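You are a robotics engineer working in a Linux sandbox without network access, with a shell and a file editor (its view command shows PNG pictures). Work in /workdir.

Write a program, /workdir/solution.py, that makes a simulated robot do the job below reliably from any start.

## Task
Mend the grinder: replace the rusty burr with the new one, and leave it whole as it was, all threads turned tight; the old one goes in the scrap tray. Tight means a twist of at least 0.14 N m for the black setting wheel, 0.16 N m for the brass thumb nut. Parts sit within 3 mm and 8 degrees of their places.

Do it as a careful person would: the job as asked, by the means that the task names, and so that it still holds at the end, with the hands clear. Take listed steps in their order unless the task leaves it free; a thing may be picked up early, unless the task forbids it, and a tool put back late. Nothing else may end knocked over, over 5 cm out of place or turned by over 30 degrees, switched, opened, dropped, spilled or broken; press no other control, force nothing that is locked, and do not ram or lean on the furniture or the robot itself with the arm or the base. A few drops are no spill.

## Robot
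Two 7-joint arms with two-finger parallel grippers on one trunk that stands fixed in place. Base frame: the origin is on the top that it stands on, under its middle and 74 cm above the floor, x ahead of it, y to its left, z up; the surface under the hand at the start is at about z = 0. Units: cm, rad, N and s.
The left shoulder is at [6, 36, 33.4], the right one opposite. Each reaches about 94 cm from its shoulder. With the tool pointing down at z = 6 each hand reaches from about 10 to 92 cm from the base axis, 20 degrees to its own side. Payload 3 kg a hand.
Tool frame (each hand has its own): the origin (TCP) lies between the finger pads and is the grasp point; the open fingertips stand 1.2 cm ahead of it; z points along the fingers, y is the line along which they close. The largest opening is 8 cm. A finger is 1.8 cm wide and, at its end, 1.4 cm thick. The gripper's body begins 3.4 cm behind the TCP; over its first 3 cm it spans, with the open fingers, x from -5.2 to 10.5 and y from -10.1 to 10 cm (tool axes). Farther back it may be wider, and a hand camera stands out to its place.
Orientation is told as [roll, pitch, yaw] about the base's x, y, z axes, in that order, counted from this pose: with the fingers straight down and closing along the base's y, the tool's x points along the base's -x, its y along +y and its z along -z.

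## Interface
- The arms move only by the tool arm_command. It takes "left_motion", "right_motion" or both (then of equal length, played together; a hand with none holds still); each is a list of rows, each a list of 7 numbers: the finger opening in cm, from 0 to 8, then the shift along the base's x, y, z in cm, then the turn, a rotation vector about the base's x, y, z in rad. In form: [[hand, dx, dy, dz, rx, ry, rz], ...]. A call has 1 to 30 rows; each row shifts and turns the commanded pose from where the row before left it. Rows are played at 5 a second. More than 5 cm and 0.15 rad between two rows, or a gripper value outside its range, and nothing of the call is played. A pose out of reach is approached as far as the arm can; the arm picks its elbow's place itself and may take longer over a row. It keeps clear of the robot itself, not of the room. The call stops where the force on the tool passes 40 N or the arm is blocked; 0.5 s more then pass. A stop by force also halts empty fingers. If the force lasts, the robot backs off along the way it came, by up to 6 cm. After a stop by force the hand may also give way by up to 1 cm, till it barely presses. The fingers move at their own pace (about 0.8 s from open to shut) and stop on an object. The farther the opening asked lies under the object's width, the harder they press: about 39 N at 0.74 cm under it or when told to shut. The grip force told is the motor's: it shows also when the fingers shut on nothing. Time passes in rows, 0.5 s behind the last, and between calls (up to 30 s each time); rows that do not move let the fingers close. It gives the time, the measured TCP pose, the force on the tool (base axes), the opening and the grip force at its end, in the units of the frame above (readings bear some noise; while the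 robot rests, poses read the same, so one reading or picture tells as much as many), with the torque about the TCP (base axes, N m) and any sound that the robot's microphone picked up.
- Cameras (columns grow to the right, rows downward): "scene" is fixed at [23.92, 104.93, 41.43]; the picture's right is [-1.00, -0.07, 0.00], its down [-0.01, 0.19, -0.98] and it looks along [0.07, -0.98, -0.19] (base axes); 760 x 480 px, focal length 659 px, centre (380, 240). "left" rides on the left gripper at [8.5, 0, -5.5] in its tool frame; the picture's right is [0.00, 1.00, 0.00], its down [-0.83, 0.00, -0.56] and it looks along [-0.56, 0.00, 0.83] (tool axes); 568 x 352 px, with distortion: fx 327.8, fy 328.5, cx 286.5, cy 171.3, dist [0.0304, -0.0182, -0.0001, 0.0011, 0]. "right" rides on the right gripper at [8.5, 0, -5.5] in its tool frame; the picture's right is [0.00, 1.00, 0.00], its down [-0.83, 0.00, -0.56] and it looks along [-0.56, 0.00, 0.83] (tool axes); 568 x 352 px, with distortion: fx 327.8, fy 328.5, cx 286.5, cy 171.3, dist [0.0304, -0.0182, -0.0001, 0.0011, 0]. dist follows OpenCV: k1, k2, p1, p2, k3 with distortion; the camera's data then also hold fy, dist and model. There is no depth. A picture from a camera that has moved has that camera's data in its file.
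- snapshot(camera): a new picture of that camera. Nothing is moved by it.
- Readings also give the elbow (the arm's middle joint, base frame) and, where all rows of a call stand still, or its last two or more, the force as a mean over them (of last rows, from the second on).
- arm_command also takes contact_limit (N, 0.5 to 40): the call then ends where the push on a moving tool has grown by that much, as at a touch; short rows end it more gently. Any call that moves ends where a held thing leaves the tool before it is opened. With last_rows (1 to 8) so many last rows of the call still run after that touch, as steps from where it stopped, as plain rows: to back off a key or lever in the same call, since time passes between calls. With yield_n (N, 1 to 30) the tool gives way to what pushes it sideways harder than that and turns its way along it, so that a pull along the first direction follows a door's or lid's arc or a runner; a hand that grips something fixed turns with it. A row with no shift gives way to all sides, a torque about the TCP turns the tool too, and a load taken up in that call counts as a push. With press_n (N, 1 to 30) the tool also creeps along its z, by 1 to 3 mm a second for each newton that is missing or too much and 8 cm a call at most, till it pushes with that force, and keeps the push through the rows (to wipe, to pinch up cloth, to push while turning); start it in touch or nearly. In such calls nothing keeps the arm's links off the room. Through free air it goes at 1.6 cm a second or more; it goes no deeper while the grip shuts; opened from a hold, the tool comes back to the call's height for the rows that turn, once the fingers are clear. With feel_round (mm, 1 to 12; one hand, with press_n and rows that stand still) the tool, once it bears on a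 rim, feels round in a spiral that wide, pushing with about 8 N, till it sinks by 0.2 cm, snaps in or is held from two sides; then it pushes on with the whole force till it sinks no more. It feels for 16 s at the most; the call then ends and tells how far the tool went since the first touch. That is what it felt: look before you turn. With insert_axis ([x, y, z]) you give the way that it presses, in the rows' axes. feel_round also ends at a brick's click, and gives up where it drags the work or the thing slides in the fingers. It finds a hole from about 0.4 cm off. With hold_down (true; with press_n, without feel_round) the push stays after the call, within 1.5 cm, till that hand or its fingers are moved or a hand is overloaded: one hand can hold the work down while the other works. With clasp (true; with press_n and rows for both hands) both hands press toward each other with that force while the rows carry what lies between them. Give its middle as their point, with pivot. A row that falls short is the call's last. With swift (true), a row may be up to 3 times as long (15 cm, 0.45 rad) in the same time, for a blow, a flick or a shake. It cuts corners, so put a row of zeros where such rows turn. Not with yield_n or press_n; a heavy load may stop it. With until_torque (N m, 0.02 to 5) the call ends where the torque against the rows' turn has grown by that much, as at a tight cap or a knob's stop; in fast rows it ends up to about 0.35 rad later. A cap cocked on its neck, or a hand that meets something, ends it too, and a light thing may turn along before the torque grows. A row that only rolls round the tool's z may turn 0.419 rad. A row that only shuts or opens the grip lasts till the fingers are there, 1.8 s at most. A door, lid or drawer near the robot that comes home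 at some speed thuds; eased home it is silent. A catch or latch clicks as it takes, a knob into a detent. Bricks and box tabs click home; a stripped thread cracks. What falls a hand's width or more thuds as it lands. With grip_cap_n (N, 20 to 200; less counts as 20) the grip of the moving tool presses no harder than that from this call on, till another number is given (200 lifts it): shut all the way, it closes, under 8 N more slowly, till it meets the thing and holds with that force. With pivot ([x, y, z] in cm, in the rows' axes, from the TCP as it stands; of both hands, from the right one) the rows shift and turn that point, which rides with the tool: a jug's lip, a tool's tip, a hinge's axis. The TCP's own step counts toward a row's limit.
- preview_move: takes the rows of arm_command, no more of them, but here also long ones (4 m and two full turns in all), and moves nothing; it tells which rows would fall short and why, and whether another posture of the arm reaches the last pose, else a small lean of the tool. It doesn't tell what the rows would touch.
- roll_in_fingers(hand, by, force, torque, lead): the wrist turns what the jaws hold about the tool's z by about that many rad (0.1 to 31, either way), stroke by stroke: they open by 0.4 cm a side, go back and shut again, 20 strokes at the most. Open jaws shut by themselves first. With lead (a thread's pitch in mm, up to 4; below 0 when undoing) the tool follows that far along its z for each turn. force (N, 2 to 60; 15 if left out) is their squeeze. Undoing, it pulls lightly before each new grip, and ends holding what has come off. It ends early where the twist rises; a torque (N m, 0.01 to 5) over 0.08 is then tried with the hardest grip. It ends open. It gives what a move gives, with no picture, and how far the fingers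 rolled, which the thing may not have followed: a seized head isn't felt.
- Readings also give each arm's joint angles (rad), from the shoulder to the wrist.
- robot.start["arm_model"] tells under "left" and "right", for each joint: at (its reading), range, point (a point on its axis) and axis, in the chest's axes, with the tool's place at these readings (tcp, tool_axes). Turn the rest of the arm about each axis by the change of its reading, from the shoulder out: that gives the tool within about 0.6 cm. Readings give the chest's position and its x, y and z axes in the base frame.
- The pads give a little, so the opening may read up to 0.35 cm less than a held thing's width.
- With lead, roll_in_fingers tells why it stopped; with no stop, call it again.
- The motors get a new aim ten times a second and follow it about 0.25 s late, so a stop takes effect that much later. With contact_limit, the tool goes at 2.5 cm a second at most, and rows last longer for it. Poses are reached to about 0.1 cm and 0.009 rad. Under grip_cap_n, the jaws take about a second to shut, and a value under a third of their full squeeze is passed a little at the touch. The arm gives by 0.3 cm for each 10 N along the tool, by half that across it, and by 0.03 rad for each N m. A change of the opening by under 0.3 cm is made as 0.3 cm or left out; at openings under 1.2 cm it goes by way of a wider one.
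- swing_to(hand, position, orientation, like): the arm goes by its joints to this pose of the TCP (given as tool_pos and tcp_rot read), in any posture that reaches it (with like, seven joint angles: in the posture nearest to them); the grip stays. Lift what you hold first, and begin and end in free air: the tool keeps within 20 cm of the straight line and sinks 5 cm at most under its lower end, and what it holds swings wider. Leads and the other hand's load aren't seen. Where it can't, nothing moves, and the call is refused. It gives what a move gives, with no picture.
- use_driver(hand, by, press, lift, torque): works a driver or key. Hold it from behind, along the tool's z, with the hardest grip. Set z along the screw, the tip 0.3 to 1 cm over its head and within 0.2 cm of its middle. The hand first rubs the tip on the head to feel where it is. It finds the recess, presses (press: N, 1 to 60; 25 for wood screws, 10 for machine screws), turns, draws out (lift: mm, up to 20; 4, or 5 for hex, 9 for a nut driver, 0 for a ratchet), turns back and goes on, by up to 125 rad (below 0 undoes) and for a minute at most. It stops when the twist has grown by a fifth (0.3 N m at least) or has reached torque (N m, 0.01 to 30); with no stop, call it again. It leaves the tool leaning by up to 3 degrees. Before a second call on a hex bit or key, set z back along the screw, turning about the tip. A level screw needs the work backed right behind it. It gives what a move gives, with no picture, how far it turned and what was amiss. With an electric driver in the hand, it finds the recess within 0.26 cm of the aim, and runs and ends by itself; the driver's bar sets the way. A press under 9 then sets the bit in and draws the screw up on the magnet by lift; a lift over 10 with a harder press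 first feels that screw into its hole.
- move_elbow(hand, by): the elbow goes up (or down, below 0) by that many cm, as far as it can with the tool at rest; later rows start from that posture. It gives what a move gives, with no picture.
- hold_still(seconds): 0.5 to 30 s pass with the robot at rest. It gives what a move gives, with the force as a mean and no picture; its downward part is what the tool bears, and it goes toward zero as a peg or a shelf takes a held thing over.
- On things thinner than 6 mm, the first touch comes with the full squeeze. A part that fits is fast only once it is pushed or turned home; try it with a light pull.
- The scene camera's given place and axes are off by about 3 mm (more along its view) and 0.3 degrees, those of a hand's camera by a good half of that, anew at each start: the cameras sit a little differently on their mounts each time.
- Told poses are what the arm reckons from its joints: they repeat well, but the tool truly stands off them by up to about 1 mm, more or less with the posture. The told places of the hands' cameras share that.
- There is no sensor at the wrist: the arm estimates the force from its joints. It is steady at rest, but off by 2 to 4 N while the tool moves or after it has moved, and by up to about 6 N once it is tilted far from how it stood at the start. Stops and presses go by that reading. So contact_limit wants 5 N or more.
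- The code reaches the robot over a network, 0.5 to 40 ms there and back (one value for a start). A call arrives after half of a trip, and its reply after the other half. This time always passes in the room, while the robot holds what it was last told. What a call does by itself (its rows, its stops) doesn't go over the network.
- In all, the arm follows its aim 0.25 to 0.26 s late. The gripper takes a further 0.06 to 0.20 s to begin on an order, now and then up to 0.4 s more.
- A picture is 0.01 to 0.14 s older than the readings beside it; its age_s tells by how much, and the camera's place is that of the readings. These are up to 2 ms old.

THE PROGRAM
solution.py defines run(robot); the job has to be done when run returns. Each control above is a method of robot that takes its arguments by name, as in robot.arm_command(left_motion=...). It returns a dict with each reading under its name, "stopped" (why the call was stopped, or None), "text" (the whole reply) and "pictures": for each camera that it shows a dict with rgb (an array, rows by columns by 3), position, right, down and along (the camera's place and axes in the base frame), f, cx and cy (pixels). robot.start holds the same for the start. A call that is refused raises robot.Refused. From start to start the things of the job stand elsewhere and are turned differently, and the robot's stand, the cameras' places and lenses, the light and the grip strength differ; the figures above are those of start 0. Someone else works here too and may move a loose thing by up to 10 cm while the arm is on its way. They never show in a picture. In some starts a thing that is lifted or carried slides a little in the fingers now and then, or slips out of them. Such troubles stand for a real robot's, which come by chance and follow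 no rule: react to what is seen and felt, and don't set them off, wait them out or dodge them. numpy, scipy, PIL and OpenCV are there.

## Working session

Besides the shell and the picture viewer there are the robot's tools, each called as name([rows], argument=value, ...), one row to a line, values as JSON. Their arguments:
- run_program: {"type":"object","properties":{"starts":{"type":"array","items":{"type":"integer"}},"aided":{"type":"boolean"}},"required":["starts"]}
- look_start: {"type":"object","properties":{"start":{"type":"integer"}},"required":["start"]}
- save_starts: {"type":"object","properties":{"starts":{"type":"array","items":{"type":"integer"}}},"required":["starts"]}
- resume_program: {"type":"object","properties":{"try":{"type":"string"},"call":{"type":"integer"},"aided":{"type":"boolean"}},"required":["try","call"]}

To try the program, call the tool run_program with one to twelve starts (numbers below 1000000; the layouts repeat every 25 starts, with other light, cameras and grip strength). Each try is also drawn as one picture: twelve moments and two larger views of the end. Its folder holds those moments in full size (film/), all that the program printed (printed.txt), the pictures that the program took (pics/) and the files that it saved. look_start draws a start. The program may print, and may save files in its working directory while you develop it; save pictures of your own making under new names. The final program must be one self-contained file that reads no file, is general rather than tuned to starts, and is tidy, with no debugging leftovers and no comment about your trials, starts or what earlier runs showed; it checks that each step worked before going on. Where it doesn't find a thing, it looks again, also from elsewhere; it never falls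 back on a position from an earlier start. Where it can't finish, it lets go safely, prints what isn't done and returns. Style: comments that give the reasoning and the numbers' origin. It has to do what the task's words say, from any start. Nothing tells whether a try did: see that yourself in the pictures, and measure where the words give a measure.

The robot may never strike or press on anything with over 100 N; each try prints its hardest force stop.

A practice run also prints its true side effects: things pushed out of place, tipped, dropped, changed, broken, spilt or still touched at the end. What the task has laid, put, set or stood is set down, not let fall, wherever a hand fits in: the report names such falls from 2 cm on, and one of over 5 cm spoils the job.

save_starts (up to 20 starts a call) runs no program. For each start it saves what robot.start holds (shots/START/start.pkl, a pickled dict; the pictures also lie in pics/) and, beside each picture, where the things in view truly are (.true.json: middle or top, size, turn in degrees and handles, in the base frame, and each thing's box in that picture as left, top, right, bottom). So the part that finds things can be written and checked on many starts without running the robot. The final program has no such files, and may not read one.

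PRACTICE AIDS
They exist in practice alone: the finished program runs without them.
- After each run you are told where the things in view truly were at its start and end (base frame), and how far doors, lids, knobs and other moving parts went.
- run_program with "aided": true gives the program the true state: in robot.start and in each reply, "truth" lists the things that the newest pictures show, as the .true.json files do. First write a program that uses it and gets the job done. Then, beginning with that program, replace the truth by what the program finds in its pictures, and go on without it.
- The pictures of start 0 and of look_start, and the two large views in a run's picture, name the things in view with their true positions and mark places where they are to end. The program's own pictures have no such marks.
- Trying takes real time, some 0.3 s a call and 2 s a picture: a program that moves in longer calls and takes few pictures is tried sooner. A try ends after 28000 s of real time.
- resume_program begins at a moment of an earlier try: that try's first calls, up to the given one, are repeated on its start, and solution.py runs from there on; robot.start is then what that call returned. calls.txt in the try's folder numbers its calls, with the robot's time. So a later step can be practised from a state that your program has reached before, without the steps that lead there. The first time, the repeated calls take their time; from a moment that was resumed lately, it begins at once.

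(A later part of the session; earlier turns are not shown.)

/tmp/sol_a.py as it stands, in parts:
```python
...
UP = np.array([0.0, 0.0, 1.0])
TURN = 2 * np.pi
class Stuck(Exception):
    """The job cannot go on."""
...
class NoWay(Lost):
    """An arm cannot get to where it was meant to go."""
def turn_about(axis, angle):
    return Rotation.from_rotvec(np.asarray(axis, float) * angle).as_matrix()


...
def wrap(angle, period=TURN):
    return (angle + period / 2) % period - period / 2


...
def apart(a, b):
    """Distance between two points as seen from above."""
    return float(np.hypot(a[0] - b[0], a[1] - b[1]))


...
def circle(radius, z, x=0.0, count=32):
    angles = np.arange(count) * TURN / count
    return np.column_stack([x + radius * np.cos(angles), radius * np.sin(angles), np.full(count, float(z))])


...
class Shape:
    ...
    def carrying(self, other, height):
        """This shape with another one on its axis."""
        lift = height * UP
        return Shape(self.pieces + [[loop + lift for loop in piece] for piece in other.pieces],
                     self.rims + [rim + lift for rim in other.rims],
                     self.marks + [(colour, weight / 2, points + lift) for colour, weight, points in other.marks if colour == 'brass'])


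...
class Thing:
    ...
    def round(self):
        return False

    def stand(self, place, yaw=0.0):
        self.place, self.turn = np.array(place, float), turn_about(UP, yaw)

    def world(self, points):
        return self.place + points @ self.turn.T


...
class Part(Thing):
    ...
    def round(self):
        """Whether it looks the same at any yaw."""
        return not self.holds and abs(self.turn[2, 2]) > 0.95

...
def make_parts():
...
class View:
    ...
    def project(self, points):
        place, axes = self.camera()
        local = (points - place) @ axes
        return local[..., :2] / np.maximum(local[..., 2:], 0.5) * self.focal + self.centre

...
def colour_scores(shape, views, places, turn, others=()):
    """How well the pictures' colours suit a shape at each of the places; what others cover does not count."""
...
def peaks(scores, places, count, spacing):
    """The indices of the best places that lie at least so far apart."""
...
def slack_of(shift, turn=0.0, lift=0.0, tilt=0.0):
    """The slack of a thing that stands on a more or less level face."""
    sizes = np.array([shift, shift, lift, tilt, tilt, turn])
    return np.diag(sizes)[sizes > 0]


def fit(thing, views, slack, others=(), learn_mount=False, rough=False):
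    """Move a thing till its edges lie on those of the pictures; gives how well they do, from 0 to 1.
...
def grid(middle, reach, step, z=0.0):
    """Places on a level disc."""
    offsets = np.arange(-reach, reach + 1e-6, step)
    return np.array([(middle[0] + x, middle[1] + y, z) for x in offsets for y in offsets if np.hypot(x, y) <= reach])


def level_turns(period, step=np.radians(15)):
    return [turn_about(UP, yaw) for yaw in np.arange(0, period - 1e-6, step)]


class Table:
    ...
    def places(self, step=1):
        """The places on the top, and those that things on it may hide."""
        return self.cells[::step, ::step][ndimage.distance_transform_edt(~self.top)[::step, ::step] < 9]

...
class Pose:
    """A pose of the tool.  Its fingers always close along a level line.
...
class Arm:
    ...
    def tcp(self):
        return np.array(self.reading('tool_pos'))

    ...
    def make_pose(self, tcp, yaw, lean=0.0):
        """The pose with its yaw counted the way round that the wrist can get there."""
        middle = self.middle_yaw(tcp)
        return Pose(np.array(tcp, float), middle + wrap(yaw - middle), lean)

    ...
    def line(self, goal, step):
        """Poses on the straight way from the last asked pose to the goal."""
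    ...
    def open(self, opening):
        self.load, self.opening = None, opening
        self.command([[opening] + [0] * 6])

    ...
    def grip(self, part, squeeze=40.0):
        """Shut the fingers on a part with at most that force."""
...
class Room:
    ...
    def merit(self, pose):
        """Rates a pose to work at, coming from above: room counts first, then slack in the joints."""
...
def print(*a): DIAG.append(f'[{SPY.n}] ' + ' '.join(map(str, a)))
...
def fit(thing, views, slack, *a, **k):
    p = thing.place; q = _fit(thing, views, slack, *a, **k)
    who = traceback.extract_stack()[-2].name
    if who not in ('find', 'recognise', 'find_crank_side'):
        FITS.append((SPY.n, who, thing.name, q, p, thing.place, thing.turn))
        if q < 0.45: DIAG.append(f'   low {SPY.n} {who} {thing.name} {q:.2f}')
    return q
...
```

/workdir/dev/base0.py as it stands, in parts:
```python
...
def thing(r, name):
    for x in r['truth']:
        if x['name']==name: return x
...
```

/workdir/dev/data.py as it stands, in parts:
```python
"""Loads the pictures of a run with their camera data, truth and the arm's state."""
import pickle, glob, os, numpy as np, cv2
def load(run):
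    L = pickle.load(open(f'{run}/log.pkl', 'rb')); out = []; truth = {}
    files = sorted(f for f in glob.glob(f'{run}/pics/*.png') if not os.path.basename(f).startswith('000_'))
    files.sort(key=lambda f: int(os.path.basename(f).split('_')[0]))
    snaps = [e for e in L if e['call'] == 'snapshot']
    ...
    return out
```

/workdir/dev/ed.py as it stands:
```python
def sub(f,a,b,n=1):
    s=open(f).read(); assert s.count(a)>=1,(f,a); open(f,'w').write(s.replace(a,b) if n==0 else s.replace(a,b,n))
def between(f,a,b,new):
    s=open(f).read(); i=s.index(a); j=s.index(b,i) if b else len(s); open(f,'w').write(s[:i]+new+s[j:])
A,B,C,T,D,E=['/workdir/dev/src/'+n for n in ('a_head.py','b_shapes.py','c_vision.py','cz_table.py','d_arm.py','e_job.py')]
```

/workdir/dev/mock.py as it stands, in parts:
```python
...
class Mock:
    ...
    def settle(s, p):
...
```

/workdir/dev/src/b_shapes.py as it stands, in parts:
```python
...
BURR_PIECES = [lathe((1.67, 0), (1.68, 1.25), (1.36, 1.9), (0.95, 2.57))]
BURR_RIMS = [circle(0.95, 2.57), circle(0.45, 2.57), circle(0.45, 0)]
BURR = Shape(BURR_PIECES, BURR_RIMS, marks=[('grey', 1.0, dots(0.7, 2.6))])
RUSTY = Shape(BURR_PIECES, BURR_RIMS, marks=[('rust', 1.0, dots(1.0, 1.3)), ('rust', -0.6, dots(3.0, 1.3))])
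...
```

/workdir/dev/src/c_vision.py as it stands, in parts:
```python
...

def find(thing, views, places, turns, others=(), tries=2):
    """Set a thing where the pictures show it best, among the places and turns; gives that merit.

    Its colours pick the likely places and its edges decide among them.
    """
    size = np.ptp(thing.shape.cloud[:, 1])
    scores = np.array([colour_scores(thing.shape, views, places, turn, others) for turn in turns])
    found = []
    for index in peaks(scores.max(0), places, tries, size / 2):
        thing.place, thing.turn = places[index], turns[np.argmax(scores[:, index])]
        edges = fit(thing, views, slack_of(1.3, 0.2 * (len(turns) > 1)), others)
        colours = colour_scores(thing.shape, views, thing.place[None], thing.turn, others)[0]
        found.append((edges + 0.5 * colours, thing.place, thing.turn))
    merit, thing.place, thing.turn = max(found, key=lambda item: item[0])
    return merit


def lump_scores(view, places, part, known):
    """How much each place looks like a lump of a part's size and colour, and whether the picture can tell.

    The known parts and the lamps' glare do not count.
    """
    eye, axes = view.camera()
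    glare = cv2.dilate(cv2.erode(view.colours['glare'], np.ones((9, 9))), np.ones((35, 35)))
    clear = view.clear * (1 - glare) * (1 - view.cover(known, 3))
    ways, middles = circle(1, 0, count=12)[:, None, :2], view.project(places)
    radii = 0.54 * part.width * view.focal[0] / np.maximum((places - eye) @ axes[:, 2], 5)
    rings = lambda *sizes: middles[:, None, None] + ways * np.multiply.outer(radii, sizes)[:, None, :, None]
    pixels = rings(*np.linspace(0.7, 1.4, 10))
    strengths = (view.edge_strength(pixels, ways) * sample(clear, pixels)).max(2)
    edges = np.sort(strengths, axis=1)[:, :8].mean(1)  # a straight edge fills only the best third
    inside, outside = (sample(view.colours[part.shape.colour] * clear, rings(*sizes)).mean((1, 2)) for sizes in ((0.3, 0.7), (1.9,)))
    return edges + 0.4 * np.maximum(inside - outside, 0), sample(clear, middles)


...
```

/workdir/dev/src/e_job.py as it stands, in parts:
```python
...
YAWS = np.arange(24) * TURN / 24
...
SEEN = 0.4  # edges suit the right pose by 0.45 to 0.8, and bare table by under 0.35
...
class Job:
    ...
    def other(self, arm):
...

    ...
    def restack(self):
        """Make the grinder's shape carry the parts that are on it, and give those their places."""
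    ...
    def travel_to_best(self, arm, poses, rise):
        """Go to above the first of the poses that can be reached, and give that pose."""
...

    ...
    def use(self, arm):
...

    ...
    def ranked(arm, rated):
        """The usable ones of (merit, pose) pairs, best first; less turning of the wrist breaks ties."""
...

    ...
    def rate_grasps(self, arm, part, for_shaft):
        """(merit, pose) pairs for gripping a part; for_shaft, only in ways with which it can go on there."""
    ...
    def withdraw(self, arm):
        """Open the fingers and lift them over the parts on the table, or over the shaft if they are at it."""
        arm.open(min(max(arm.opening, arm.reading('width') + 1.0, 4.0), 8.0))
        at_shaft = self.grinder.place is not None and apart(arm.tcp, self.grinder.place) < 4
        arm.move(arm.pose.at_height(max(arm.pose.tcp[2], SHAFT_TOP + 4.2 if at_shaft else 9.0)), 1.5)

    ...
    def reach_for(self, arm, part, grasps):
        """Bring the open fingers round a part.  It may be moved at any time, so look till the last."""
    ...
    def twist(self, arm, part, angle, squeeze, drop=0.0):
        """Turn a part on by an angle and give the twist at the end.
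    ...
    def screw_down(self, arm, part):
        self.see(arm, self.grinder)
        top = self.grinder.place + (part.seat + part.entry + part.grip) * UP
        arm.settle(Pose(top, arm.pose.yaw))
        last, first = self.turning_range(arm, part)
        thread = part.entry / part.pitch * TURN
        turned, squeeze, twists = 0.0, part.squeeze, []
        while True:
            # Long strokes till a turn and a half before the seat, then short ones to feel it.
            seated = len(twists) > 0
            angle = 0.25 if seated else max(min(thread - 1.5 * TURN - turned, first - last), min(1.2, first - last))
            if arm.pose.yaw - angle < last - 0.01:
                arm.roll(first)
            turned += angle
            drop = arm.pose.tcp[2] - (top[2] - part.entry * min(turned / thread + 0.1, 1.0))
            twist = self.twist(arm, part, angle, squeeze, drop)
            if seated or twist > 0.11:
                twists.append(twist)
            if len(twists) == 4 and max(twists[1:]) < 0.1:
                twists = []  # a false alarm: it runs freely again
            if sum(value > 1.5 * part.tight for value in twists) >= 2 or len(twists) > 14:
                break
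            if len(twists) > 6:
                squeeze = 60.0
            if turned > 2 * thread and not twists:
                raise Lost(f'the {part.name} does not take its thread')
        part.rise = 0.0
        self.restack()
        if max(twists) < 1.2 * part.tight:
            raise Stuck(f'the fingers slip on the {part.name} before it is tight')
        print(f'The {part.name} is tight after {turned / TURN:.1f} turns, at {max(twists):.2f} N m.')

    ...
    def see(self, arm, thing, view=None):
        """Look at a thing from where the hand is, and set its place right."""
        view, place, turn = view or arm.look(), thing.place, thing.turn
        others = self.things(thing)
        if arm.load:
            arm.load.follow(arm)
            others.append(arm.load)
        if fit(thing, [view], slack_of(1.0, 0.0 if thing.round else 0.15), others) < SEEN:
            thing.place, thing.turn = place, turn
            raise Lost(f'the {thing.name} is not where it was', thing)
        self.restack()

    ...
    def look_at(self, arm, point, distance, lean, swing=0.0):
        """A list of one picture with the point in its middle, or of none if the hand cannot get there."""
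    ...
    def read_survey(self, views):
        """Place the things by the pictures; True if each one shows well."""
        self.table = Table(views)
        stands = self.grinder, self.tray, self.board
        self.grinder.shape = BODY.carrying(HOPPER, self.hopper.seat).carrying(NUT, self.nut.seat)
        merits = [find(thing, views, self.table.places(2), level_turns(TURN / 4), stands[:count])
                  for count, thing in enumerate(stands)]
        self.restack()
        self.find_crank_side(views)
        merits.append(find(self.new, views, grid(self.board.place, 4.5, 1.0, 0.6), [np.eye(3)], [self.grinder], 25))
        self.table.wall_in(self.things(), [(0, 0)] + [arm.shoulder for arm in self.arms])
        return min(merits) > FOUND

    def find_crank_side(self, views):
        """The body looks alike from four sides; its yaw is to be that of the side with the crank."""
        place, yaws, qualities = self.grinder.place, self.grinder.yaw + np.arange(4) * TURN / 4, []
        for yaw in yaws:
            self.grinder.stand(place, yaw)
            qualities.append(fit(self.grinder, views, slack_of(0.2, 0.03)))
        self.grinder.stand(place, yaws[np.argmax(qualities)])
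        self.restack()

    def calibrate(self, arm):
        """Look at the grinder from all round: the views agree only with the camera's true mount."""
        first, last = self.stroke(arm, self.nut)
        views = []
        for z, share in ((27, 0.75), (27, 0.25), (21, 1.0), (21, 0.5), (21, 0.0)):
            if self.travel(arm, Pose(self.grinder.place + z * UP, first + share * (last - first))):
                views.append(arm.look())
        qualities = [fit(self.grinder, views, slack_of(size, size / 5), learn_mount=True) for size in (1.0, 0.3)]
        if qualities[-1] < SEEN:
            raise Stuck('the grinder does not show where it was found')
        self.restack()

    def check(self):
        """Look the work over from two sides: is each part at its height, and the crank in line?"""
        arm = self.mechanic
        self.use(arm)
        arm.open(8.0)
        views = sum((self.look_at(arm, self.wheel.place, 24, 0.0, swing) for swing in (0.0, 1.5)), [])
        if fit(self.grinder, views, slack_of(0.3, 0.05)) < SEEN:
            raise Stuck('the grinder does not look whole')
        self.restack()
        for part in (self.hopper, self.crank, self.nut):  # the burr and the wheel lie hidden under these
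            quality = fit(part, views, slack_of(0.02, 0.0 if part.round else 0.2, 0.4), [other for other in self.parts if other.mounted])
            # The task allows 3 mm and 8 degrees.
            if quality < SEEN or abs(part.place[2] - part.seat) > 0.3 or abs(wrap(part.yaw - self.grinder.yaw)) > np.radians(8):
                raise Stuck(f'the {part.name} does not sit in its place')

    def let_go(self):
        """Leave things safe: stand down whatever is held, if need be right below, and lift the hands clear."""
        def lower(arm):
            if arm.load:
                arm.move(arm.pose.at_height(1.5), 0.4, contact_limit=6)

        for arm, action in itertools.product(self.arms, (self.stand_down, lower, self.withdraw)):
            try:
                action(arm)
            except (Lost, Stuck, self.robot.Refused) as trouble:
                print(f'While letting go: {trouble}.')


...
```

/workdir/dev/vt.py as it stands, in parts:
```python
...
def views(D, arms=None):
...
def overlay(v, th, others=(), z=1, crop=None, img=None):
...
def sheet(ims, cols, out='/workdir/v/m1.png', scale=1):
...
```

```bash
cd /workdir; cat > /tmp/t1.py <<'EOF'
import sys; sys.path.insert(0,'/workdir/dev')
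from vt import *
D=load('runs/027_start54'); V=views(D)
F=pickle.load(open('runs/027_start54/fits.pkl','rb'))
for f in F: print(f[:4],f[4],f[5],np.degrees(np.arctan2(f[6][1,0],f[6][0,0])))
print(D[4]['belief']['grinder'][0], D[-1]['truth']['grinder body'])
g=S.Thing('grinder',S.BODY)
for p in S.make_parts():
    if p.mounted: g.shape=g.shape.carrying(p.shape,p.seat)
g.place,g.turn=F[-1][5],F[-1][6]
sheet([overlay(v,g) for v in V[4:]]+[overlay(V[2],g)],3,scale=0.9)
EOF
python3 /tmp/t1.py
```

```text
(35, 'calibrate', 'grinder', np.float64(0.37480574169846675)) [ 20.79 -10.63   0.  ] [ 20.89 -10.61   0.  ] -120.3093074689342
(35, 'calibrate', 'grinder', np.float64(0.37823585501076146)) [ 20.89 -10.61   0.  ] [ 20.89 -10.62   0.  ] -121.63088207891818
[ 20.79 -10.63   0.  ] {'name': 'grinder body', 'centre': [20.9, -10.7, 8.3], 'size': [12.0, 12.0, 16.6], 'yaw': -76.0, 'tilt': 0, 'foot_top_z': [0.0, 16.6]}
```

View /workdir/v/m1.png

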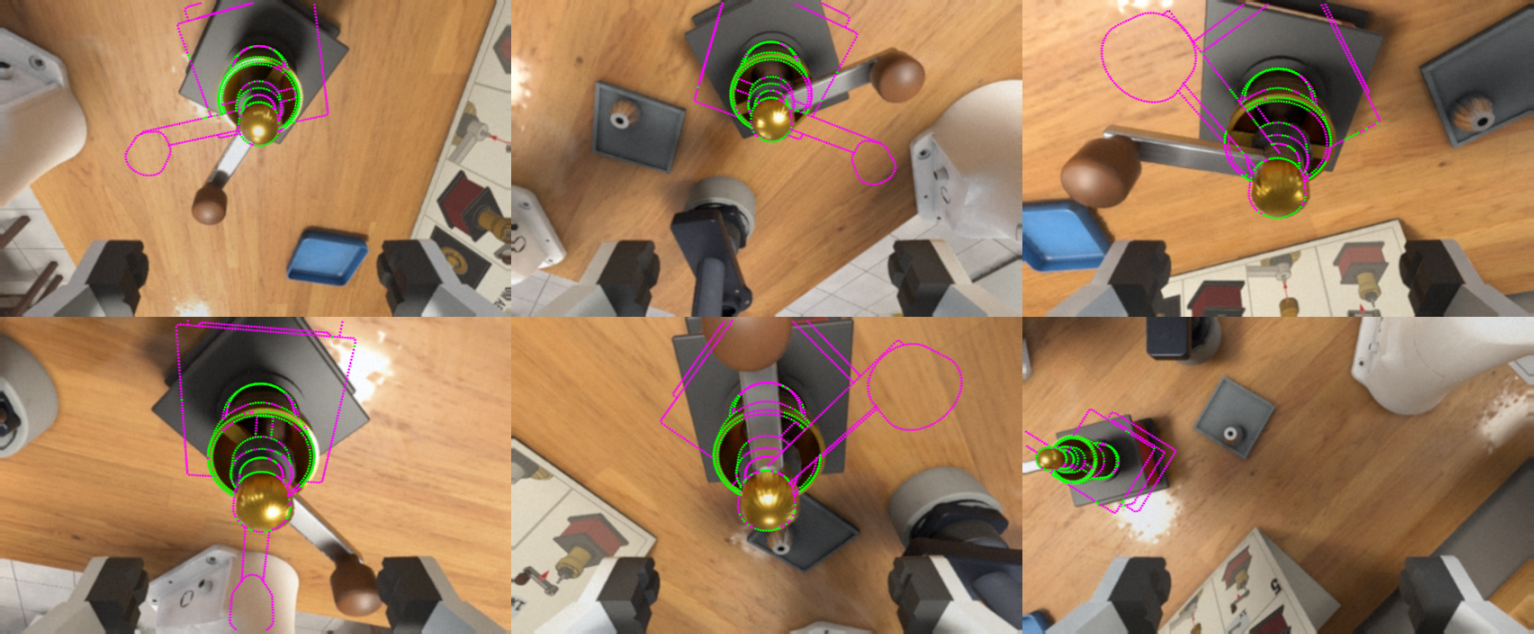

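```bash
cd /workdir; cat > /tmp/t2.py <<'EOF'
import pickle,numpy as np,glob,sys
np.set_printoptions(precision=2,suppress=True)
NM={'thumb nut':'brass thumb nut','crank':'crank','setting wheel':'black setting wheel','hopper':'brass hopper','new burr':'new burr'}
for f in sorted(glob.glob(sys.argv[1]+'/log.pkl')):
    L=pickle.load(open(f,'rb'))
    for i,e in enumerate(L):
        if 'feel_down' in e['why']:
            side='left' if 'left_motion' in e['kw'] else 'right'; name=e['arms'][side]['load']
            print(f[5:16],name)
            for x in L[i-2:i+3]:
                T={t['name']:t for t in x['reply'].get('truth',[])}; t=T.get(NM[name]); g=T.get('grinder body')
                if x['call']=='arm_command': print('   ',x['n'],x['why'][-3:-1],np.array(x['reply'][side+'_tool_pos']),np.array(x['reply'][side+'_ft_force']),t and (t['centre'],t['foot_top_z'][0],t['tilt'],t['yaw']),g and (g['centre'][:2],g['yaw']),(x['reply']['stopped'] or '')[:18])
EOF
python3 /tmp/t2.py 'runs/027*' | cut -c1-210
```

```text
027_start52 crank
    390 ['move', 'play'] [28.94 -6.13 18.43] [ 1.8 -1.2 -1.2] ([31.4, -9.0, 19.1], 17.1, 1, -49.0) ([29.0, -6.2], -48.0) 
    391 ['push_home', 'play'] [28.95 -6.1  17.83] [ 1.6  0.  -1. ] ([31.4, -9.0, 18.5], 16.5, 0, -49.0) ([29.0, -6.2], -48.0) stopped in row 7 (
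    392 ['push_home', 'feel_down'] [28.84 -6.03 15.63] [ 1.2 -1.2  1. ] ([31.3, -8.9, 16.3], 14.3, 0, -49.0) ([29.0, -6.2], -48.0) stopped in row 2 (
    393 ['release', 'open'] [28.84 -6.03 15.62] [ 1.2 -0.7  1. ] ([31.5, -9.0, 16.1], 13.8, 4, -48.0) ([29.0, -6.2], -48.0) 
    394 ['withdraw', 'open'] [28.84 -6.03 15.62] [ 1.  -0.7  0.8] ([31.5, -9.0, 16.1], 13.8, 4, -48.0) ([29.0, -6.2], -48.0) 
027_start53 new burr
    240 ['move', 'play'] [24.85 -4.54 19.07] [ 1.1  0.1 -2.3] ([24.9, -4.5, 18.5], 17.2, 0, -76.0) ([25.0, -4.4], -97.0) 
    241 ['push_home', 'play'] [24.96 -4.52 12.  ] [ 1.2  2.6 -2.2] ([25.0, -4.5, 11.4], 10.1, 0, -76.0) ([25.0, -4.4], -97.0) stopped in row 25 
    242 ['push_home', 'feel_down'] [24.95 -4.44  9.59] [-0.8  0.8 -0.7] ([25.0, -4.4, 9.0], 7.7, 0, -77.0) ([25.0, -4.4], -97.0) stopped in row 2 (
    243 ['release', 'open'] [24.95 -4.43  9.58] [-0.8  1.3 -1.1] ([25.0, -4.4, 9.0], 7.7, 0, -77.0) ([25.0, -4.4], -97.0) 
    244 ['withdraw', 'open'] [24.95 -4.43  9.58] [-0.8  1.2 -1.2] ([25.0, -4.4, 9.0], 7.7, 0, -77.0) ([25.0, -4.4], -97.0) 
027_start55 hopper
    280 ['move', 'play'] [11.68 15.61 23.59] [ 1.1 -0.3 -4.4] ([11.9, 15.7, 20.0], 17.1, 0, -116.0) ([11.9, 15.6], -116.0) 
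    281 ['push_home', 'play'] [11.71 15.62 16.49] [-0.4 -1.8 -4.2] ([11.9, 15.7, 13.0], 10.0, 0, -116.0) ([11.9, 15.6], -116.0) stopped in row 26 
    282 ['push_home', 'feel_down'] [11.67 15.51 13.57] [-1.3 -2.  -2.1] ([11.9, 15.6, 10.0], 7.1, 0, -116.0) ([11.9, 15.6], -116.0) stopped in row 2 (
    283 ['release', 'open'] [11.67 15.52 13.58] [-1.3 -1.7 -0.2] ([11.9, 15.6, 10.0], 7.1, 0, -116.0) ([11.9, 15.6], -116.0) 
    284 ['withdraw', 'open'] [11.67 15.52 13.57] [-1.5 -1.8 -0.1] ([11.9, 15.6, 10.0], 7.1, 0, -116.0) ([11.9, 15.6], -116.0) 
027_start55 crank
    400 ['move', 'play'] [11.85 15.45 18.46] [ 0.  -1.  -2.2] ([10.3, 12.2, 19.2], 17.1, 0, -117.0) ([11.9, 15.6], -116.0) 
    401 ['push_home', 'play'] [11.82 15.53 17.84] [ 1.5 -0.7  0.1] ([10.2, 12.3, 18.5], 16.5, 0, -117.0) ([11.9, 15.6], -116.0) stopped in row 8 (
    402 ['push_home', 'feel_down'] [11.85 15.63 15.66] [ 1.3 -3.4  0.2] ([10.3, 12.3, 16.3], 14.3, 0, -117.0) ([11.9, 15.6], -116.0) stopped in row 2 (
    403 ['release', 'open'] [11.85 15.63 15.66] [ 1.1 -3.4 -0.5] ([10.3, 12.3, 16.1], 13.8, 4, -116.0) ([11.9, 15.6], -116.0) 
    404 ['withdraw', 'open'] [11.85 15.63 15.65] [ 1.3 -3.4 -0.5] ([10.3, 12.3, 16.1], 13.8, 4, -116.0) ([11.9, 15.6], -116.0) 
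027_start57 new burr
    278 ['move', 'play'] [17.24 15.67 18.99] [ 3.2 -0.7 -3.5] ([17.3, 15.7, 18.5], 17.2, 0, -118.0) ([17.4, 15.6], -103.0) 
    279 ['push_home', 'play'] [17.24 15.65 17.  ] [ 2.4 -0.5 -3.8] ([17.3, 15.6, 16.5], 15.2, 1, -118.0) ([17.4, 15.6], -103.0) stopped in row 12 
    280 ['push_home', 'feel_down'] [17.4  15.69  9.51] [ 2.2 -0.9 -1.3] ([17.5, 15.7, 9.0], 7.7, 0, -118.0) ([17.4, 15.6], -103.0) stopped in row 2 (
    281 ['release', 'open'] [17.4  15.7   9.51] [ 2.4 -0.5 -1.6] ([17.5, 15.7, 9.0], 7.7, 0, -118.0) ([17.4, 15.6], -103.0) 
    282 ['withdraw', 'open'] [17.4 15.7  9.5] [ 2.3 -0.4 -1.5] ([17.5, 15.7, 9.0], 7.7, 0, -118.0) ([17.4, 15.6], -103.0) 
027_start57 setting wheel
    347 ['move', 'play'] [17.44 15.78 18.36] [-1.4 -0.7  2.2] ([17.4, 15.8, 17.6], 17.0, 0, 59.0) ([17.4, 15.6], -103.0) 
    348 ['push_home', 'play'] [17.4  15.84 16.69] [-1.5  0.   1.1] ([17.4, 15.8, 16.0], 15.3, 0, 59.0) ([17.4, 15.6], -103.0) stopped in row 12 
    349 ['push_home', 'feel_down'] [17.46 15.66 14.92] [0.  2.  3.2] ([17.4, 15.6, 14.2], 13.5, 0, 59.0) ([17.4, 15.6], -103.0) stopped in row 2 (
    350 ['release', 'open'] [17.46 15.66 14.91] [-0.4  1.7  3. ] ([17.4, 15.6, 14.2], 13.5, 0, 59.0) ([17.4, 15.6], -103.0) 
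027_start58 crank
    381 ['move', 'play'] [ 21.85 -12.61  18.36] [ 1.1 -0.7  1.5] ([21.3, -16.2, 19.0], 17.0, 0, -98.0) ([21.8, -12.5], -97.0) 
    382 ['push_home', 'play'] [ 21.87 -12.58  17.87] [0.1 0.4 2.4] ([21.3, -16.2, 18.5], 16.5, 0, -98.0) ([21.8, -12.5], -97.0) stopped in row 7 (
    383 ['push_home', 'feel_down'] [ 21.83 -12.52  15.66] [-0.5 -0.9  0.3] ([21.3, -16.1, 16.3], 14.3, 0, -98.0) ([21.8, -12.5], -97.0) stopped in row 2 (
    384 ['release', 'open'] [ 21.83 -12.52  15.65] [-0.6 -0.8  0.1] ([21.4, -16.2, 16.1], 13.8, 4, -97.0) ([21.8, -12.5], -97.0) 
    385 ['withdraw', 'open'] [ 21.83 -12.52  15.65] [-0.3 -0.7  0.3] ([21.4, -16.2, 16.1], 13.8, 4, -97.0) ([21.8, -12.5], -97.0) 
027_start62 new burr
    234 ['move', 'play'] [16.84 13.15 18.94] [ 0.8  1.2 -2. ] ([16.9, 13.1, 18.3], 17.0, 0, -73.0) ([16.9, 13.0], -92.0) 
    235 ['push_home', 'play'] [16.81 13.13 15.97] [-0.5  0.6 -1.1] ([16.9, 13.1, 15.3], 14.0, 1, -73.0) ([16.9, 13.0], -92.0) stopped in row 14 
    236 ['push_home', 'feel_down'] [16.84 12.97  9.62] [-0.8  0.9  2.1] ([16.9, 12.9, 9.0], 7.7, 0, -74.0) ([16.9, 13.0], -92.0) stopped in row 2 (
    237 ['release', 'open'] [16.84 12.97  9.61] [-0.7  0.6  1.5] ([16.9, 12.9, 9.0], 7.7, 0, -74.0) ([16.9, 13.0], -92.0) 
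    238 ['withdraw', 'open'] [16.84 12.97  9.6 ] [-0.8  0.7  1.5] ([16.9, 12.9, 9.0], 7.7, 0, -74.0) ([16.9, 13.0], -92.0) 
```

```bash
cd /workdir; cat > /tmp/t1.py <<'EOF'
import sys; sys.path.insert(0,'/workdir/dev')
from vt import *
D=load('runs/027_start57'); D=[d for d in D if 220<d['n']<256]; V=views(D)
ims=[]
for v in V:
    v.mount[:]=v.d['arm']['mount']
    p=S.make_parts()[-1]; p.place,p.turn=v.d['belief']['new burr'][:2]; print(v.d['n'],v.d['side'],v.d['why'][-4:],p.place,v.d['arm']['tcp'],v.d['now'].get('new burr',{}).get('centre'))
    ims.append(overlay(v,p))
sheet(ims[:6],3,scale=0.9)
EOF
python3 /tmp/t1.py
```

```text
228 left ['take', 'reach_for', 'see', 'look'] [28.   28.67  0.6 ] [28.03 28.65  8.55] [28.5, 29.0, 1.9]
234 left ['overviews', 'look_at', '<genexpr>', 'look'] [28.   28.67  0.6 ] [31.48 26.67 28.77] [28.5, 29.0, 1.9]
239 left ['<genexpr>', 'look_at', '<genexpr>', 'look'] [28.   28.67  0.6 ] [14.57  9.8  16.79] [28.5, 29.0, 1.9]
243 left ['<genexpr>', 'look_at', '<genexpr>', 'look'] [28.   28.67  0.6 ] [13.63 12.27 17.52] [28.5, 29.0, 1.9]
248 left ['<genexpr>', 'look_at', '<genexpr>', 'look'] [28.   28.67  0.  ] [29.56 25.27 10.33] [28.5, 29.0, 1.9]
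252 left ['<genexpr>', 'look_at', '<genexpr>', 'look'] [28.   28.67  0.  ] [29.76 28.5  11.11] [28.5, 29.0, 1.9]
```

View /workdir/v/m1.png

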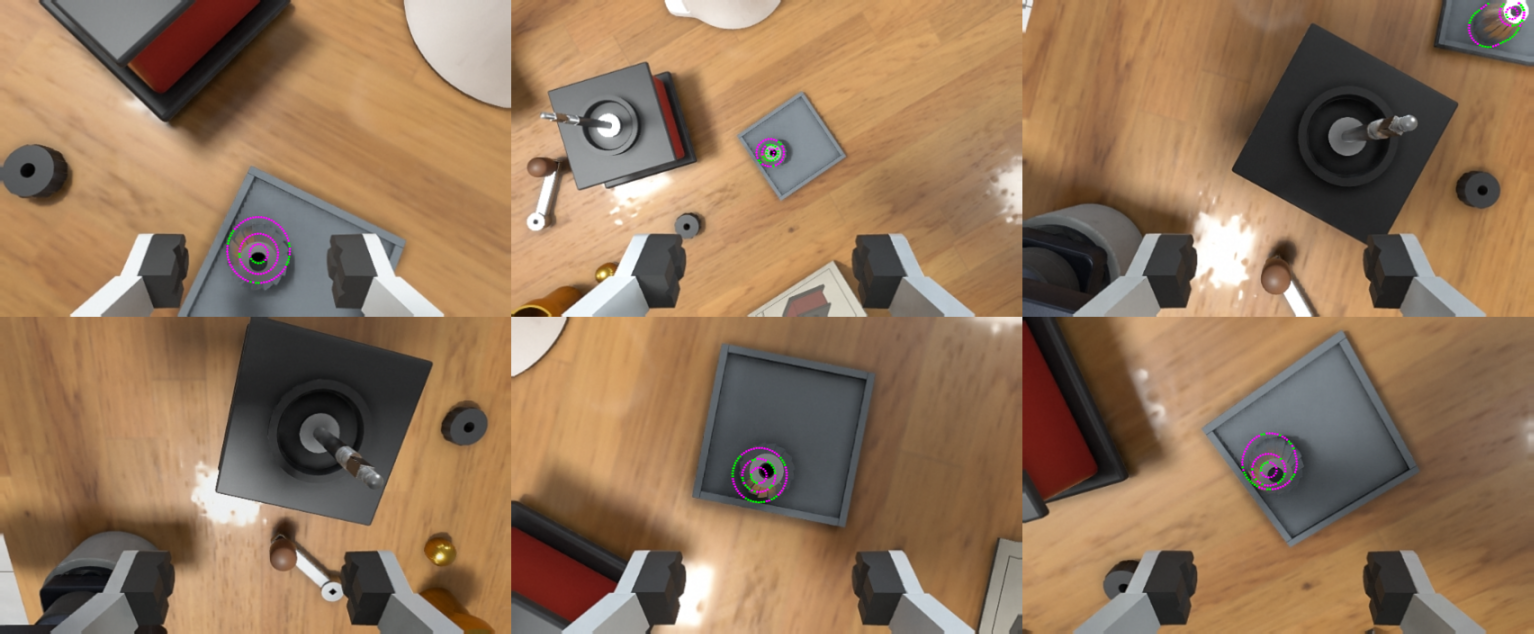

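```bash
cd /workdir; cat > /tmp/t1.py <<'EOF'
import sys; sys.path.insert(0,'/workdir/dev')
from vt import *
ims=[]
for run in sorted(glob.glob('runs/027_*')):
    F=pickle.load(open(run+'/fits.pkl','rb'))
    Fs=[f for f in F if f[2]=='new burr']
    print(run[-2:],[(f[1][:8],round(f[3],2)) for f in Fs])
    D=[d for d in load(run) if Fs and d['n'] in [f[0] for f in Fs if f[1]=='see'][:2] ]; 
    if run[-2:] not in ('57','55','62','60','63','52'): continue
    for v in views(D):
        v.mount[:]=v.d['arm']['mount']
        p=S.make_parts()[-1]; p.stand([*v.d['truth']['new burr']['centre'][:2],0.6]); q=S.fit(p,[v],S.slack_of(0.2)); print('   ',v.d['n'],round(q,2),p.place)
        ims.append(overlay(v,p,z=2,crop=110)); 
        c=(v.project(p.world(p.shape.cloud.mean(0)))*2).astype(int); im=cv2.copyMakeBorder(cv2.resize(v.rgb.astype(np.uint8),None,fx=2,fy=2,interpolation=cv2.INTER_CUBIC),110,110,110,110,0); ims.append(im[c[1]:c[1]+220,c[0]:c[0]+220])
sheet(ims,8,scale=0.85)
EOF
python3 /tmp/t1.py
```

```text
50 [('see', np.float64(0.54)), ('see', np.float64(0.57)), ('see_load', np.float64(0.67)), ('see_load', np.float64(0.65)), ('see_load', np.float64(0.65)), ('see_load', np.float64(0.65))]
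51 [('see', np.float64(0.53)), ('see', np.float64(0.63)), ('see_load', np.float64(0.65)), ('see_load', np.float64(0.65)), ('see_load', np.float64(0.66)), ('see_load', np.float64(0.66))]
52 [('see', np.float64(0.54)), ('see', np.float64(0.63)), ('see_load', np.float64(0.65)), ('see_load', np.float64(0.64)), ('see_load', np.float64(0.65)), ('see_load', np.float64(0.65))]
    214 0.52 [14.12  4.15  0.6 ]
    217 0.58 [14.11  4.16  0.6 ]
53 [('see', np.float64(0.57)), ('see', np.float64(0.64)), ('see_load', np.float64(0.65)), ('see_load', np.float64(0.65)), ('see_load', np.float64(0.66)), ('see_load', np.float64(0.65))]
54 []
55 [('see', np.float64(0.54)), ('see', np.float64(0.68)), ('see_load', np.float64(0.68)), ('see_load', np.float64(0.68)), ('see_load', np.float64(0.69)), ('see_load', np.float64(0.69))]
    226 0.5 [31.38 32.95  0.6 ]
    229 0.65 [31.36 32.91  0.6 ]
57 [('see', np.float64(0.2)), ('see', np.float64(0.45)), ('see', np.float64(0.55)), ('see_load', np.float64(0.67)), ('see_load', np.float64(0.67)), ('see_load', np.float64(0.67)), ('see_load', np.float64(0.67))]
    228 0.42 [28.34 28.83  0.6 ]
    259 0.43 [28.38 28.79  0.6 ]
58 [('see', np.float64(0.48)), ('see', np.float64(0.66)), ('see_load', np.float64(0.7)), ('see_load', np.float64(0.69)), ('see_load', np.float64(0.7)), ('see_load', np.float64(0.7))]
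59 [('see', np.float64(0.56)), ('see', np.float64(0.65)), ('see_load', np.float64(0.72)), ('see_load', np.float64(0.72)), ('see_load', np.float64(0.73)), ('see_load', np.float64(0.73))]
60 [('see', np.float64(0.48)), ('see', np.float64(0.61)), ('see_load', np.float64(0.65)), ('see_load', np.float64(0.64)), ('see_load', np.float64(0.64)), ('see_load', np.float64(0.64))]
    228 0.44 [41.65 36.7   0.6 ]
    231 0.55 [41.63 36.73  0.6 ]
62 [('see', np.float64(0.52)), ('see', np.float64(0.73)), ('see_load', np.float64(0.73)), ('see_load', np.float64(0.73)), ('see_load', np.float64(0.74)), ('see_load', np.float64(0.74))]
    216 0.5 [27.88 31.87  0.6 ]
    219 0.7 [27.83 31.86  0.6 ]
63 [('see', np.float64(0.48)), ('see', np.float64(0.51)), ('see_load', np.float64(0.63)), ('see_load', np.float64(0.63)), ('see_load', np.float64(0.64)), ('see_load', np.float64(0.64))]
    228 0.45 [36.56 33.08  0.6 ]
    231 0.46 [36.57 33.07  0.6 ]
```

View /workdir/v/m1.png

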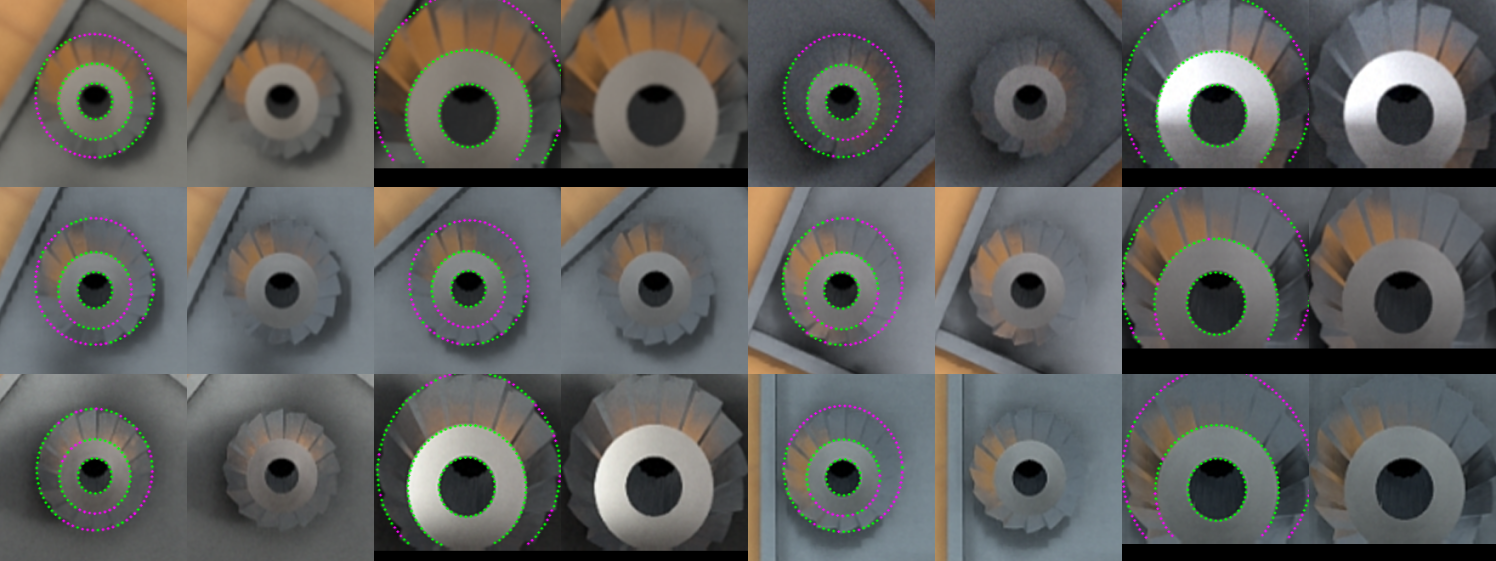

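```bash
cd /workdir; cp -r dev/src /tmp/src_027; cat > /tmp/e11.py <<'EOF'
import sys; sys.path.insert(0,'/workdir/dev')
from ed import *
sub(B,'''BURR_RIMS = [circle(0.95, 2.57), circle(0.45, 2.57), circle(0.45, 0)]
''','''# Bright steel mirrors what it stands on, so a burr's outline is faint and its hole counts threefold.
BURR_RIMS = [circle(0.95, 2.57)] + 3 * [circle(0.45, 2.57), circle(0.45, 0)]
''')
between(C,'def find(','def lump_scores','''def fit_best(thing, views, poses, slack, others=()):
    """Fit a thing roughly from each of several (place, turn) pairs, and finely from the best."""
    trials = []
    for thing.place, thing.turn in poses:
        trials.append((fit(thing, views, slack, others, rough=True), thing.place, thing.turn))
    _, thing.place, thing.turn = max(trials, key=lambda trial: trial[0])
    return fit(thing, views, slack / 2, others)


def find(thing, views, places, turns, others=(), tries=2):
    """Set a thing where the pictures show it best, among the places and turns; gives that merit.

    Its colours pick the likely places, and its edges decide among them and among the turns.
    """
    size = np.ptp(thing.shape.cloud[:, 1])
    scores = np.array([colour_scores(thing.shape, views, places, turn, others) for turn in turns])
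    found = []
    for index in peaks(scores.max(0), places, tries, size / 2):
        edges = fit_best(thing, views, [(places[index], turn) for turn in turns], slack_of(1.3, 0.2 * (len(turns) > 1)), others)
        colours = colour_scores(thing.shape, views, thing.place[None], thing.turn, others)[0]
        found.append((edges + 0.5 * colours, thing.place, thing.turn))
    merit, thing.place, thing.turn = max(found, key=lambda item: item[0])
    return merit


''')
between(E,'''        self.find_crank_side(views)
''','''        merits.append(find(self.new''','''        self.find_crank_side(views)
''')
between(E,'''        place, yaws, qualities = self.grinder.place''','''    def calibrate''','''        poses = [(self.grinder.place, turn @ self.grinder.turn) for turn in level_turns(TURN, TURN / 4)]
        fit_best(self.grinder, views, poses, slack_of(0.2, 0.03))
        self.restack()

''')
sub(E,'''        if fit(thing, [view], slack_of(1.0, 0.0 if thing.round else 0.15), others) < SEEN:
            thing.place, thing.turn = place, turn
''','''        slack = slack_of(1.0, 0.0 if thing.round else 0.15)
        starts = [(place + shift, turn) for shift in grid((0, 0), 1.0, 0.5)]  # small rims are only met from close by
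        if fit(thing, [view], slack, others) < SEEN and fit_best(thing, [view], starts, slack / 2, others) < SEEN:
            thing.place, thing.turn = place, turn
''')
sub(E,'''        top = self.grinder.place + (part.seat + part.entry + part.grip) * UP
        arm.settle(Pose(top, arm.pose.yaw))
''','''        home = self.grinder.place + (part.seat + part.grip) * UP
        arm.settle(Pose(home + part.rise * UP, arm.pose.yaw))
''')
sub(E,'''        turned, squeeze, twists = 0.0, part.squeeze, []
''','''        turned, squeeze, twists = thread * (1 - part.rise / part.entry), part.squeeze, []
''')
sub(E,'''            drop = arm.pose.tcp[2] - (top[2] - part.entry * min(turned / thread + 0.1, 1.0))
''','''            drop = arm.pose.tcp[2] - home[2] - part.entry * max(0.9 - turned / thread, 0.0)
''')
sub(E,'''tight after {turned / TURN:.1f} turns, at''','''tight, at''')
between(E,'''    def check(self):''','''    def let_go''','''    def inspect(self, arm):
        """Look the stack over from two sides, and give the angle by which the crank is out of line."""
        arm.open(8.0)
        views = sum((self.look_at(arm, self.wheel.place, 24, 0.0, swing) for swing in (0.0, 1.5)), [])
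        if fit(self.grinder, views, slack_of(0.3, 0.05)) < SEEN:
            raise Stuck('the grinder does not look whole')
        self.restack()
        for part in (self.hopper, self.nut, self.crank):  # the burr and the wheel lie hidden under these
            quality = fit(part, views, slack_of(0.02, 0.0 if part.round else 0.2, 0.4), [other for other in self.parts if other.mounted])
            if quality < SEEN or abs(part.place[2] - part.seat) > 0.3:  # the task allows 3 mm
                raise Stuck(f'the {part.name} does not sit in its place')
        askew = wrap(self.crank.yaw - self.grinder.yaw)
        self.restack()
        return askew

    def straighten_crank(self, arm, askew):
        """Ease the nut, so that the crank lies loose but still level; turn it back by its knob; tighten again."""
        knob = lambda angle: self.grinder.world(turn_about(UP, angle) @ self.crank.handles[0] + self.crank.seat * UP)
        room = self.room(arm, self.nut.opening, self.grinder)
        at_knob = self.ranked(arm, [(room.merit(pose), pose) for pose in (arm.make_pose(knob(askew), yaw) for yaw in YAWS)])
        if not at_knob:
            raise NoWay('there is no room at the knob')
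        self.reach_for(arm, self.nut, self.ranked(arm, self.rate_grasps(arm, self.nut, False))[:4])
        self.twist(arm, self.nut, -0.8, self.nut.squeeze)  # the twist builds up over the last 0.5 to 0.8 rad
        try:
            self.withdraw(arm)
            pose = self.travel_to_best(arm, at_knob, lambda z: z + 4)
            arm.settle(Pose(knob(askew), pose.yaw))
            arm.grip(self.crank, 20.0)
            arm.settle(Pose(knob(0.02), pose.yaw - askew))  # a degree too far, as tightening takes that back
        finally:
            self.withdraw(arm)
            self.reach_for(arm, self.nut, self.ranked(arm, self.rate_grasps(arm, self.nut, False)))
            self.screw_down(arm, self.nut)
            self.withdraw(arm)

    def check(self):
        """The crank's square hole has 6 degrees of play, and the nut may drag it through that as it comes down."""
        arm = self.mechanic
        self.use(arm)
        askew = self.inspect(arm)
        for _ in range(3):
            if abs(askew) * self.crank.handles[0][0] < 0.3:  # even the knob is within the task's 3 mm
                return
            self.straighten_crank(arm, askew)
            askew = self.inspect(arm)
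        raise Stuck(f'the crank stays {abs(np.degrees(askew)):.0f} degrees out of line')

''')
sub(E,'''self.grinder.place is not None and apart(arm.tcp, self.grinder.place) < 4
''','''self.grinder.place is not None and apart(arm.tcp, self.grinder.place) < 8 and arm.tcp[2] > self.hopper.seat
''')
sub(E,"or over the shaft if they are at it","or over the stack if they are at it")
EOF
python3 /tmp/e11.py; cat dev/t_survey.py | cut -c1-220
```

```text
import sys; sys.path.insert(0,'/workdir/dev')
from vt import *
import time
class R:
    start=pickle.load(open('/workdir/shots/0/start.pkl','rb'))
find=S.find; M=[]
def spy(*a,**k):
    m=find(*a,**k); M.append(m); return m
S.find=spy
for run in sorted(glob.glob('/workdir/runs/020_start*')+glob.glob('/workdir/runs/025_start*'))[int(sys.argv[1])::2]:
    D=load(run); V=views(D[:4]); T=things({**D[-1]['truth'],**D[min(8,len(D)-1)]['truth'],**D[3]['truth']}); t0=time.time(); M.clear()
    j=S.Job(R); j.read_survey(V); s=run[-11:]
    for th,m in zip((j.grinder,j.tray,j.board,j.new),M):
        t=T.get(th.name); s+=' | %s %.2f'%(th.name[:5],m)+(' off %.1f %.0f'%(S.apart(th.place,t.place),np.degrees(S.wrap(th.yaw-t.yaw,np.pi/2 if th is not j.grinder else S.TURN)) * (th is not j.new)) if t else ' ?')
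    print(s,'%.0fs'%(time.time()-t0))
```

```bash
cd /workdir; sed -i "s#glob.glob('/workdir/runs/020_start\*')+glob.glob('/workdir/runs/025_start\*')#glob.glob('/workdir/runs/02[057]_start*')#" dev/t_survey.py; (OMP_NUM_THREADS=1 python3 dev/t_survey.py 0 > /tmp/s0 2>&1 & sleep 3; OMP_NUM_THREADS=1 python3 dev/t_survey.py 1 > /tmp/s1 2>&1; wait); cat /tmp/s0 /tmp/s1 | cut -c1-170
```

```text
020_start25 | grind 1.58 off 0.2 -0 | scrap 1.20 off 0.1 0 | board 1.13 ? | new b 1.14 off 0.1 -0 5s
020_start28 | grind 1.41 off 0.2 -1 | scrap 1.15 off 0.3 0 | board 1.19 off 0.2 -1 | new b 1.15 off 0.1 -0 6s
020_start33 | grind 1.45 off 0.1 -0 | scrap 1.11 ? | board 1.11 ? | new b 1.03 off 0.1 -0 5s
020_start38 | grind 1.44 off 0.2 0 | scrap 1.20 off 0.1 0 | board 1.02 off 0.5 1 | new b 1.02 off 0.4 0 4s
020_start42 | grind 1.43 off 0.3 1 | scrap 1.23 off 0.3 0 | board 1.12 off 0.2 -0 | new b 1.11 off 0.3 0 4s
020_start45 | grind 1.53 off 0.2 -0 | scrap 1.15 off 0.3 0 | board 1.12 off 0.2 -0 | new b 1.14 off 0.3 0 3s
025_start27 | grind 1.45 off 0.2 -0 | scrap 1.16 off 0.3 1 | board 1.12 off 0.3 0 | new b 1.06 off 0.0 -0 4s
025_start31 | grind 1.47 off 0.1 0 | scrap 1.13 off 0.8 -2 | board 1.17 off 0.2 -0 | new b 1.06 off 0.3 0 4s
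025_start34 | grind 1.42 off 0.1 0 | scrap 1.11 off 0.2 -2 | board 1.08 off 0.1 -0 | new b 0.98 off 0.4 0 5s
025_start37 | grind 1.47 off 0.2 0 | scrap 1.21 off 0.2 0 | board 1.11 off 0.1 -1 | new b 1.11 off 0.1 -0 5s
025_start41 | grind 1.45 off 0.1 -0 | scrap 1.15 off 0.5 -0 | board 1.17 off 0.1 -0 | new b 1.08 off 0.2 -0 5s
025_start46 | grind 1.45 off 0.1 0 | scrap 1.13 off 0.4 -1 | board 1.15 off 0.0 0 | new b 1.11 off 0.1 -0 6s
027_start50 | grind 1.53 off 0.1 -0 | scrap 1.12 off 0.2 0 | board 1.10 off 0.6 1 | new b 1.07 off 0.4 -0 5s
027_start52 | grind 1.36 off 0.2 -1 | scrap 1.13 off 0.6 0 | board 1.10 off 0.3 -1 | new b 1.02 off 0.2 -0 6s
027_start54 | grind 1.45 off 0.1 0 | scrap 1.12 off 1.0 -2 | board 1.13 off 0.3 -0 | new b 1.04 off 0.1 0 5s
027_start57 | grind 1.45 off 0.3 -0 | scrap 1.20 off 0.4 0 | board 1.20 off 0.4 -0 | new b 1.10 off 0.5 -0 5s
027_start59 | grind 1.40 off 0.3 1 | scrap 1.13 off 0.0 0 | board 1.13 off 0.4 -1 | new b 1.15 off 0.3 0 5s
027_start62 | grind 1.41 off 0.1 0 | scrap 1.19 off 0.2 0 | board 1.14 off 0.1 -1 | new b 1.11 off 0.2 -0 5s
020_start26 | grind 1.40 off 0.1 0 | scrap 1.12 off 0.1 1 | board 1.12 off 0.2 0 | new b 1.09 off 0.2 -0 6s
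020_start30 | grind 1.44 off 0.2 0 | scrap 1.22 off 0.2 0 | board 1.14 off 0.3 -1 | new b 1.14 off 0.4 -0 5s
020_start35 | grind 1.48 off 0.3 -0 | scrap 1.23 off 0.2 -0 | board 1.09 off 0.8 1 | new b 1.09 off 0.6 0 4s
020_start39 | grind 1.42 off 0.1 0 | scrap 1.09 ? | board 1.10 ? | new b 1.04 off 0.2 -0 4s
020_start44 | grind 1.47 off 0.1 -0 | scrap 1.20 off 0.0 0 | board 1.10 off 0.3 -0 | new b 1.08 off 0.2 -0 4s
020_start49 | grind 1.49 off 0.3 1 | scrap 1.12 ? | board 1.15 off 0.3 -0 | new b 1.11 off 0.2 0 3s
025_start29 | grind 1.40 off 0.2 0 | scrap 1.16 off 0.4 1 | board 1.08 off 0.4 -0 | new b 0.93 off 0.5 0 4s
025_start32 | grind 1.49 off 0.1 -1 | scrap 1.23 off 0.2 0 | board 1.14 off 0.0 -0 | new b 1.09 off 0.1 -0 4s
025_start36 | grind 1.47 off 0.2 -0 | scrap 1.14 off 0.9 -0 | board 1.14 off 0.2 -1 | new b 1.08 off 0.1 -0 6s
025_start40 | grind 1.54 off 0.3 -0 | scrap 1.12 off 0.6 1 | board 1.14 off 0.3 1 | new b 1.01 off 0.2 -0 4s
025_start43 | grind 1.47 off 0.2 -1 | scrap 1.12 off 0.6 -1 | board 1.13 off 0.1 -0 | new b 1.08 off 0.1 -0 5s
025_start49 | grind 1.49 off 0.3 1 | scrap 1.13 off 0.9 -0 | board 1.13 off 0.3 -0 | new b 1.11 off 0.2 0 4s
027_start51 | grind 1.42 off 0.1 -1 | scrap 1.13 off 0.8 -1 | board 1.08 off 0.1 -0 | new b 1.00 off 0.1 -0 6s
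027_start53 | grind 1.35 off 0.1 -0 | scrap 1.14 off 0.9 0 | board 1.09 off 0.1 -1 | new b 1.12 off 0.2 -0 5s
027_start55 | grind 1.48 off 0.2 0 | scrap 1.18 off 0.3 0 | board 1.12 off 0.3 -1 | new b 1.13 off 0.3 -0 5s
027_start58 | grind 1.49 off 0.1 -0 | scrap 1.12 off 0.7 -1 | board 1.16 off 0.1 -0 | new b 1.15 off 0.1 -0 5s
027_start60 | grind 1.57 off 0.2 -0 | scrap 1.19 off 0.0 -0 | board 1.11 off 0.5 0 | new b 0.77 off 1.0 0 5s
027_start63 | grind 1.44 off 0.1 0 | scrap 1.18 off 0.1 0 | board 1.11 off 0.2 1 | new b 1.08 off 0.2 0 5s
```

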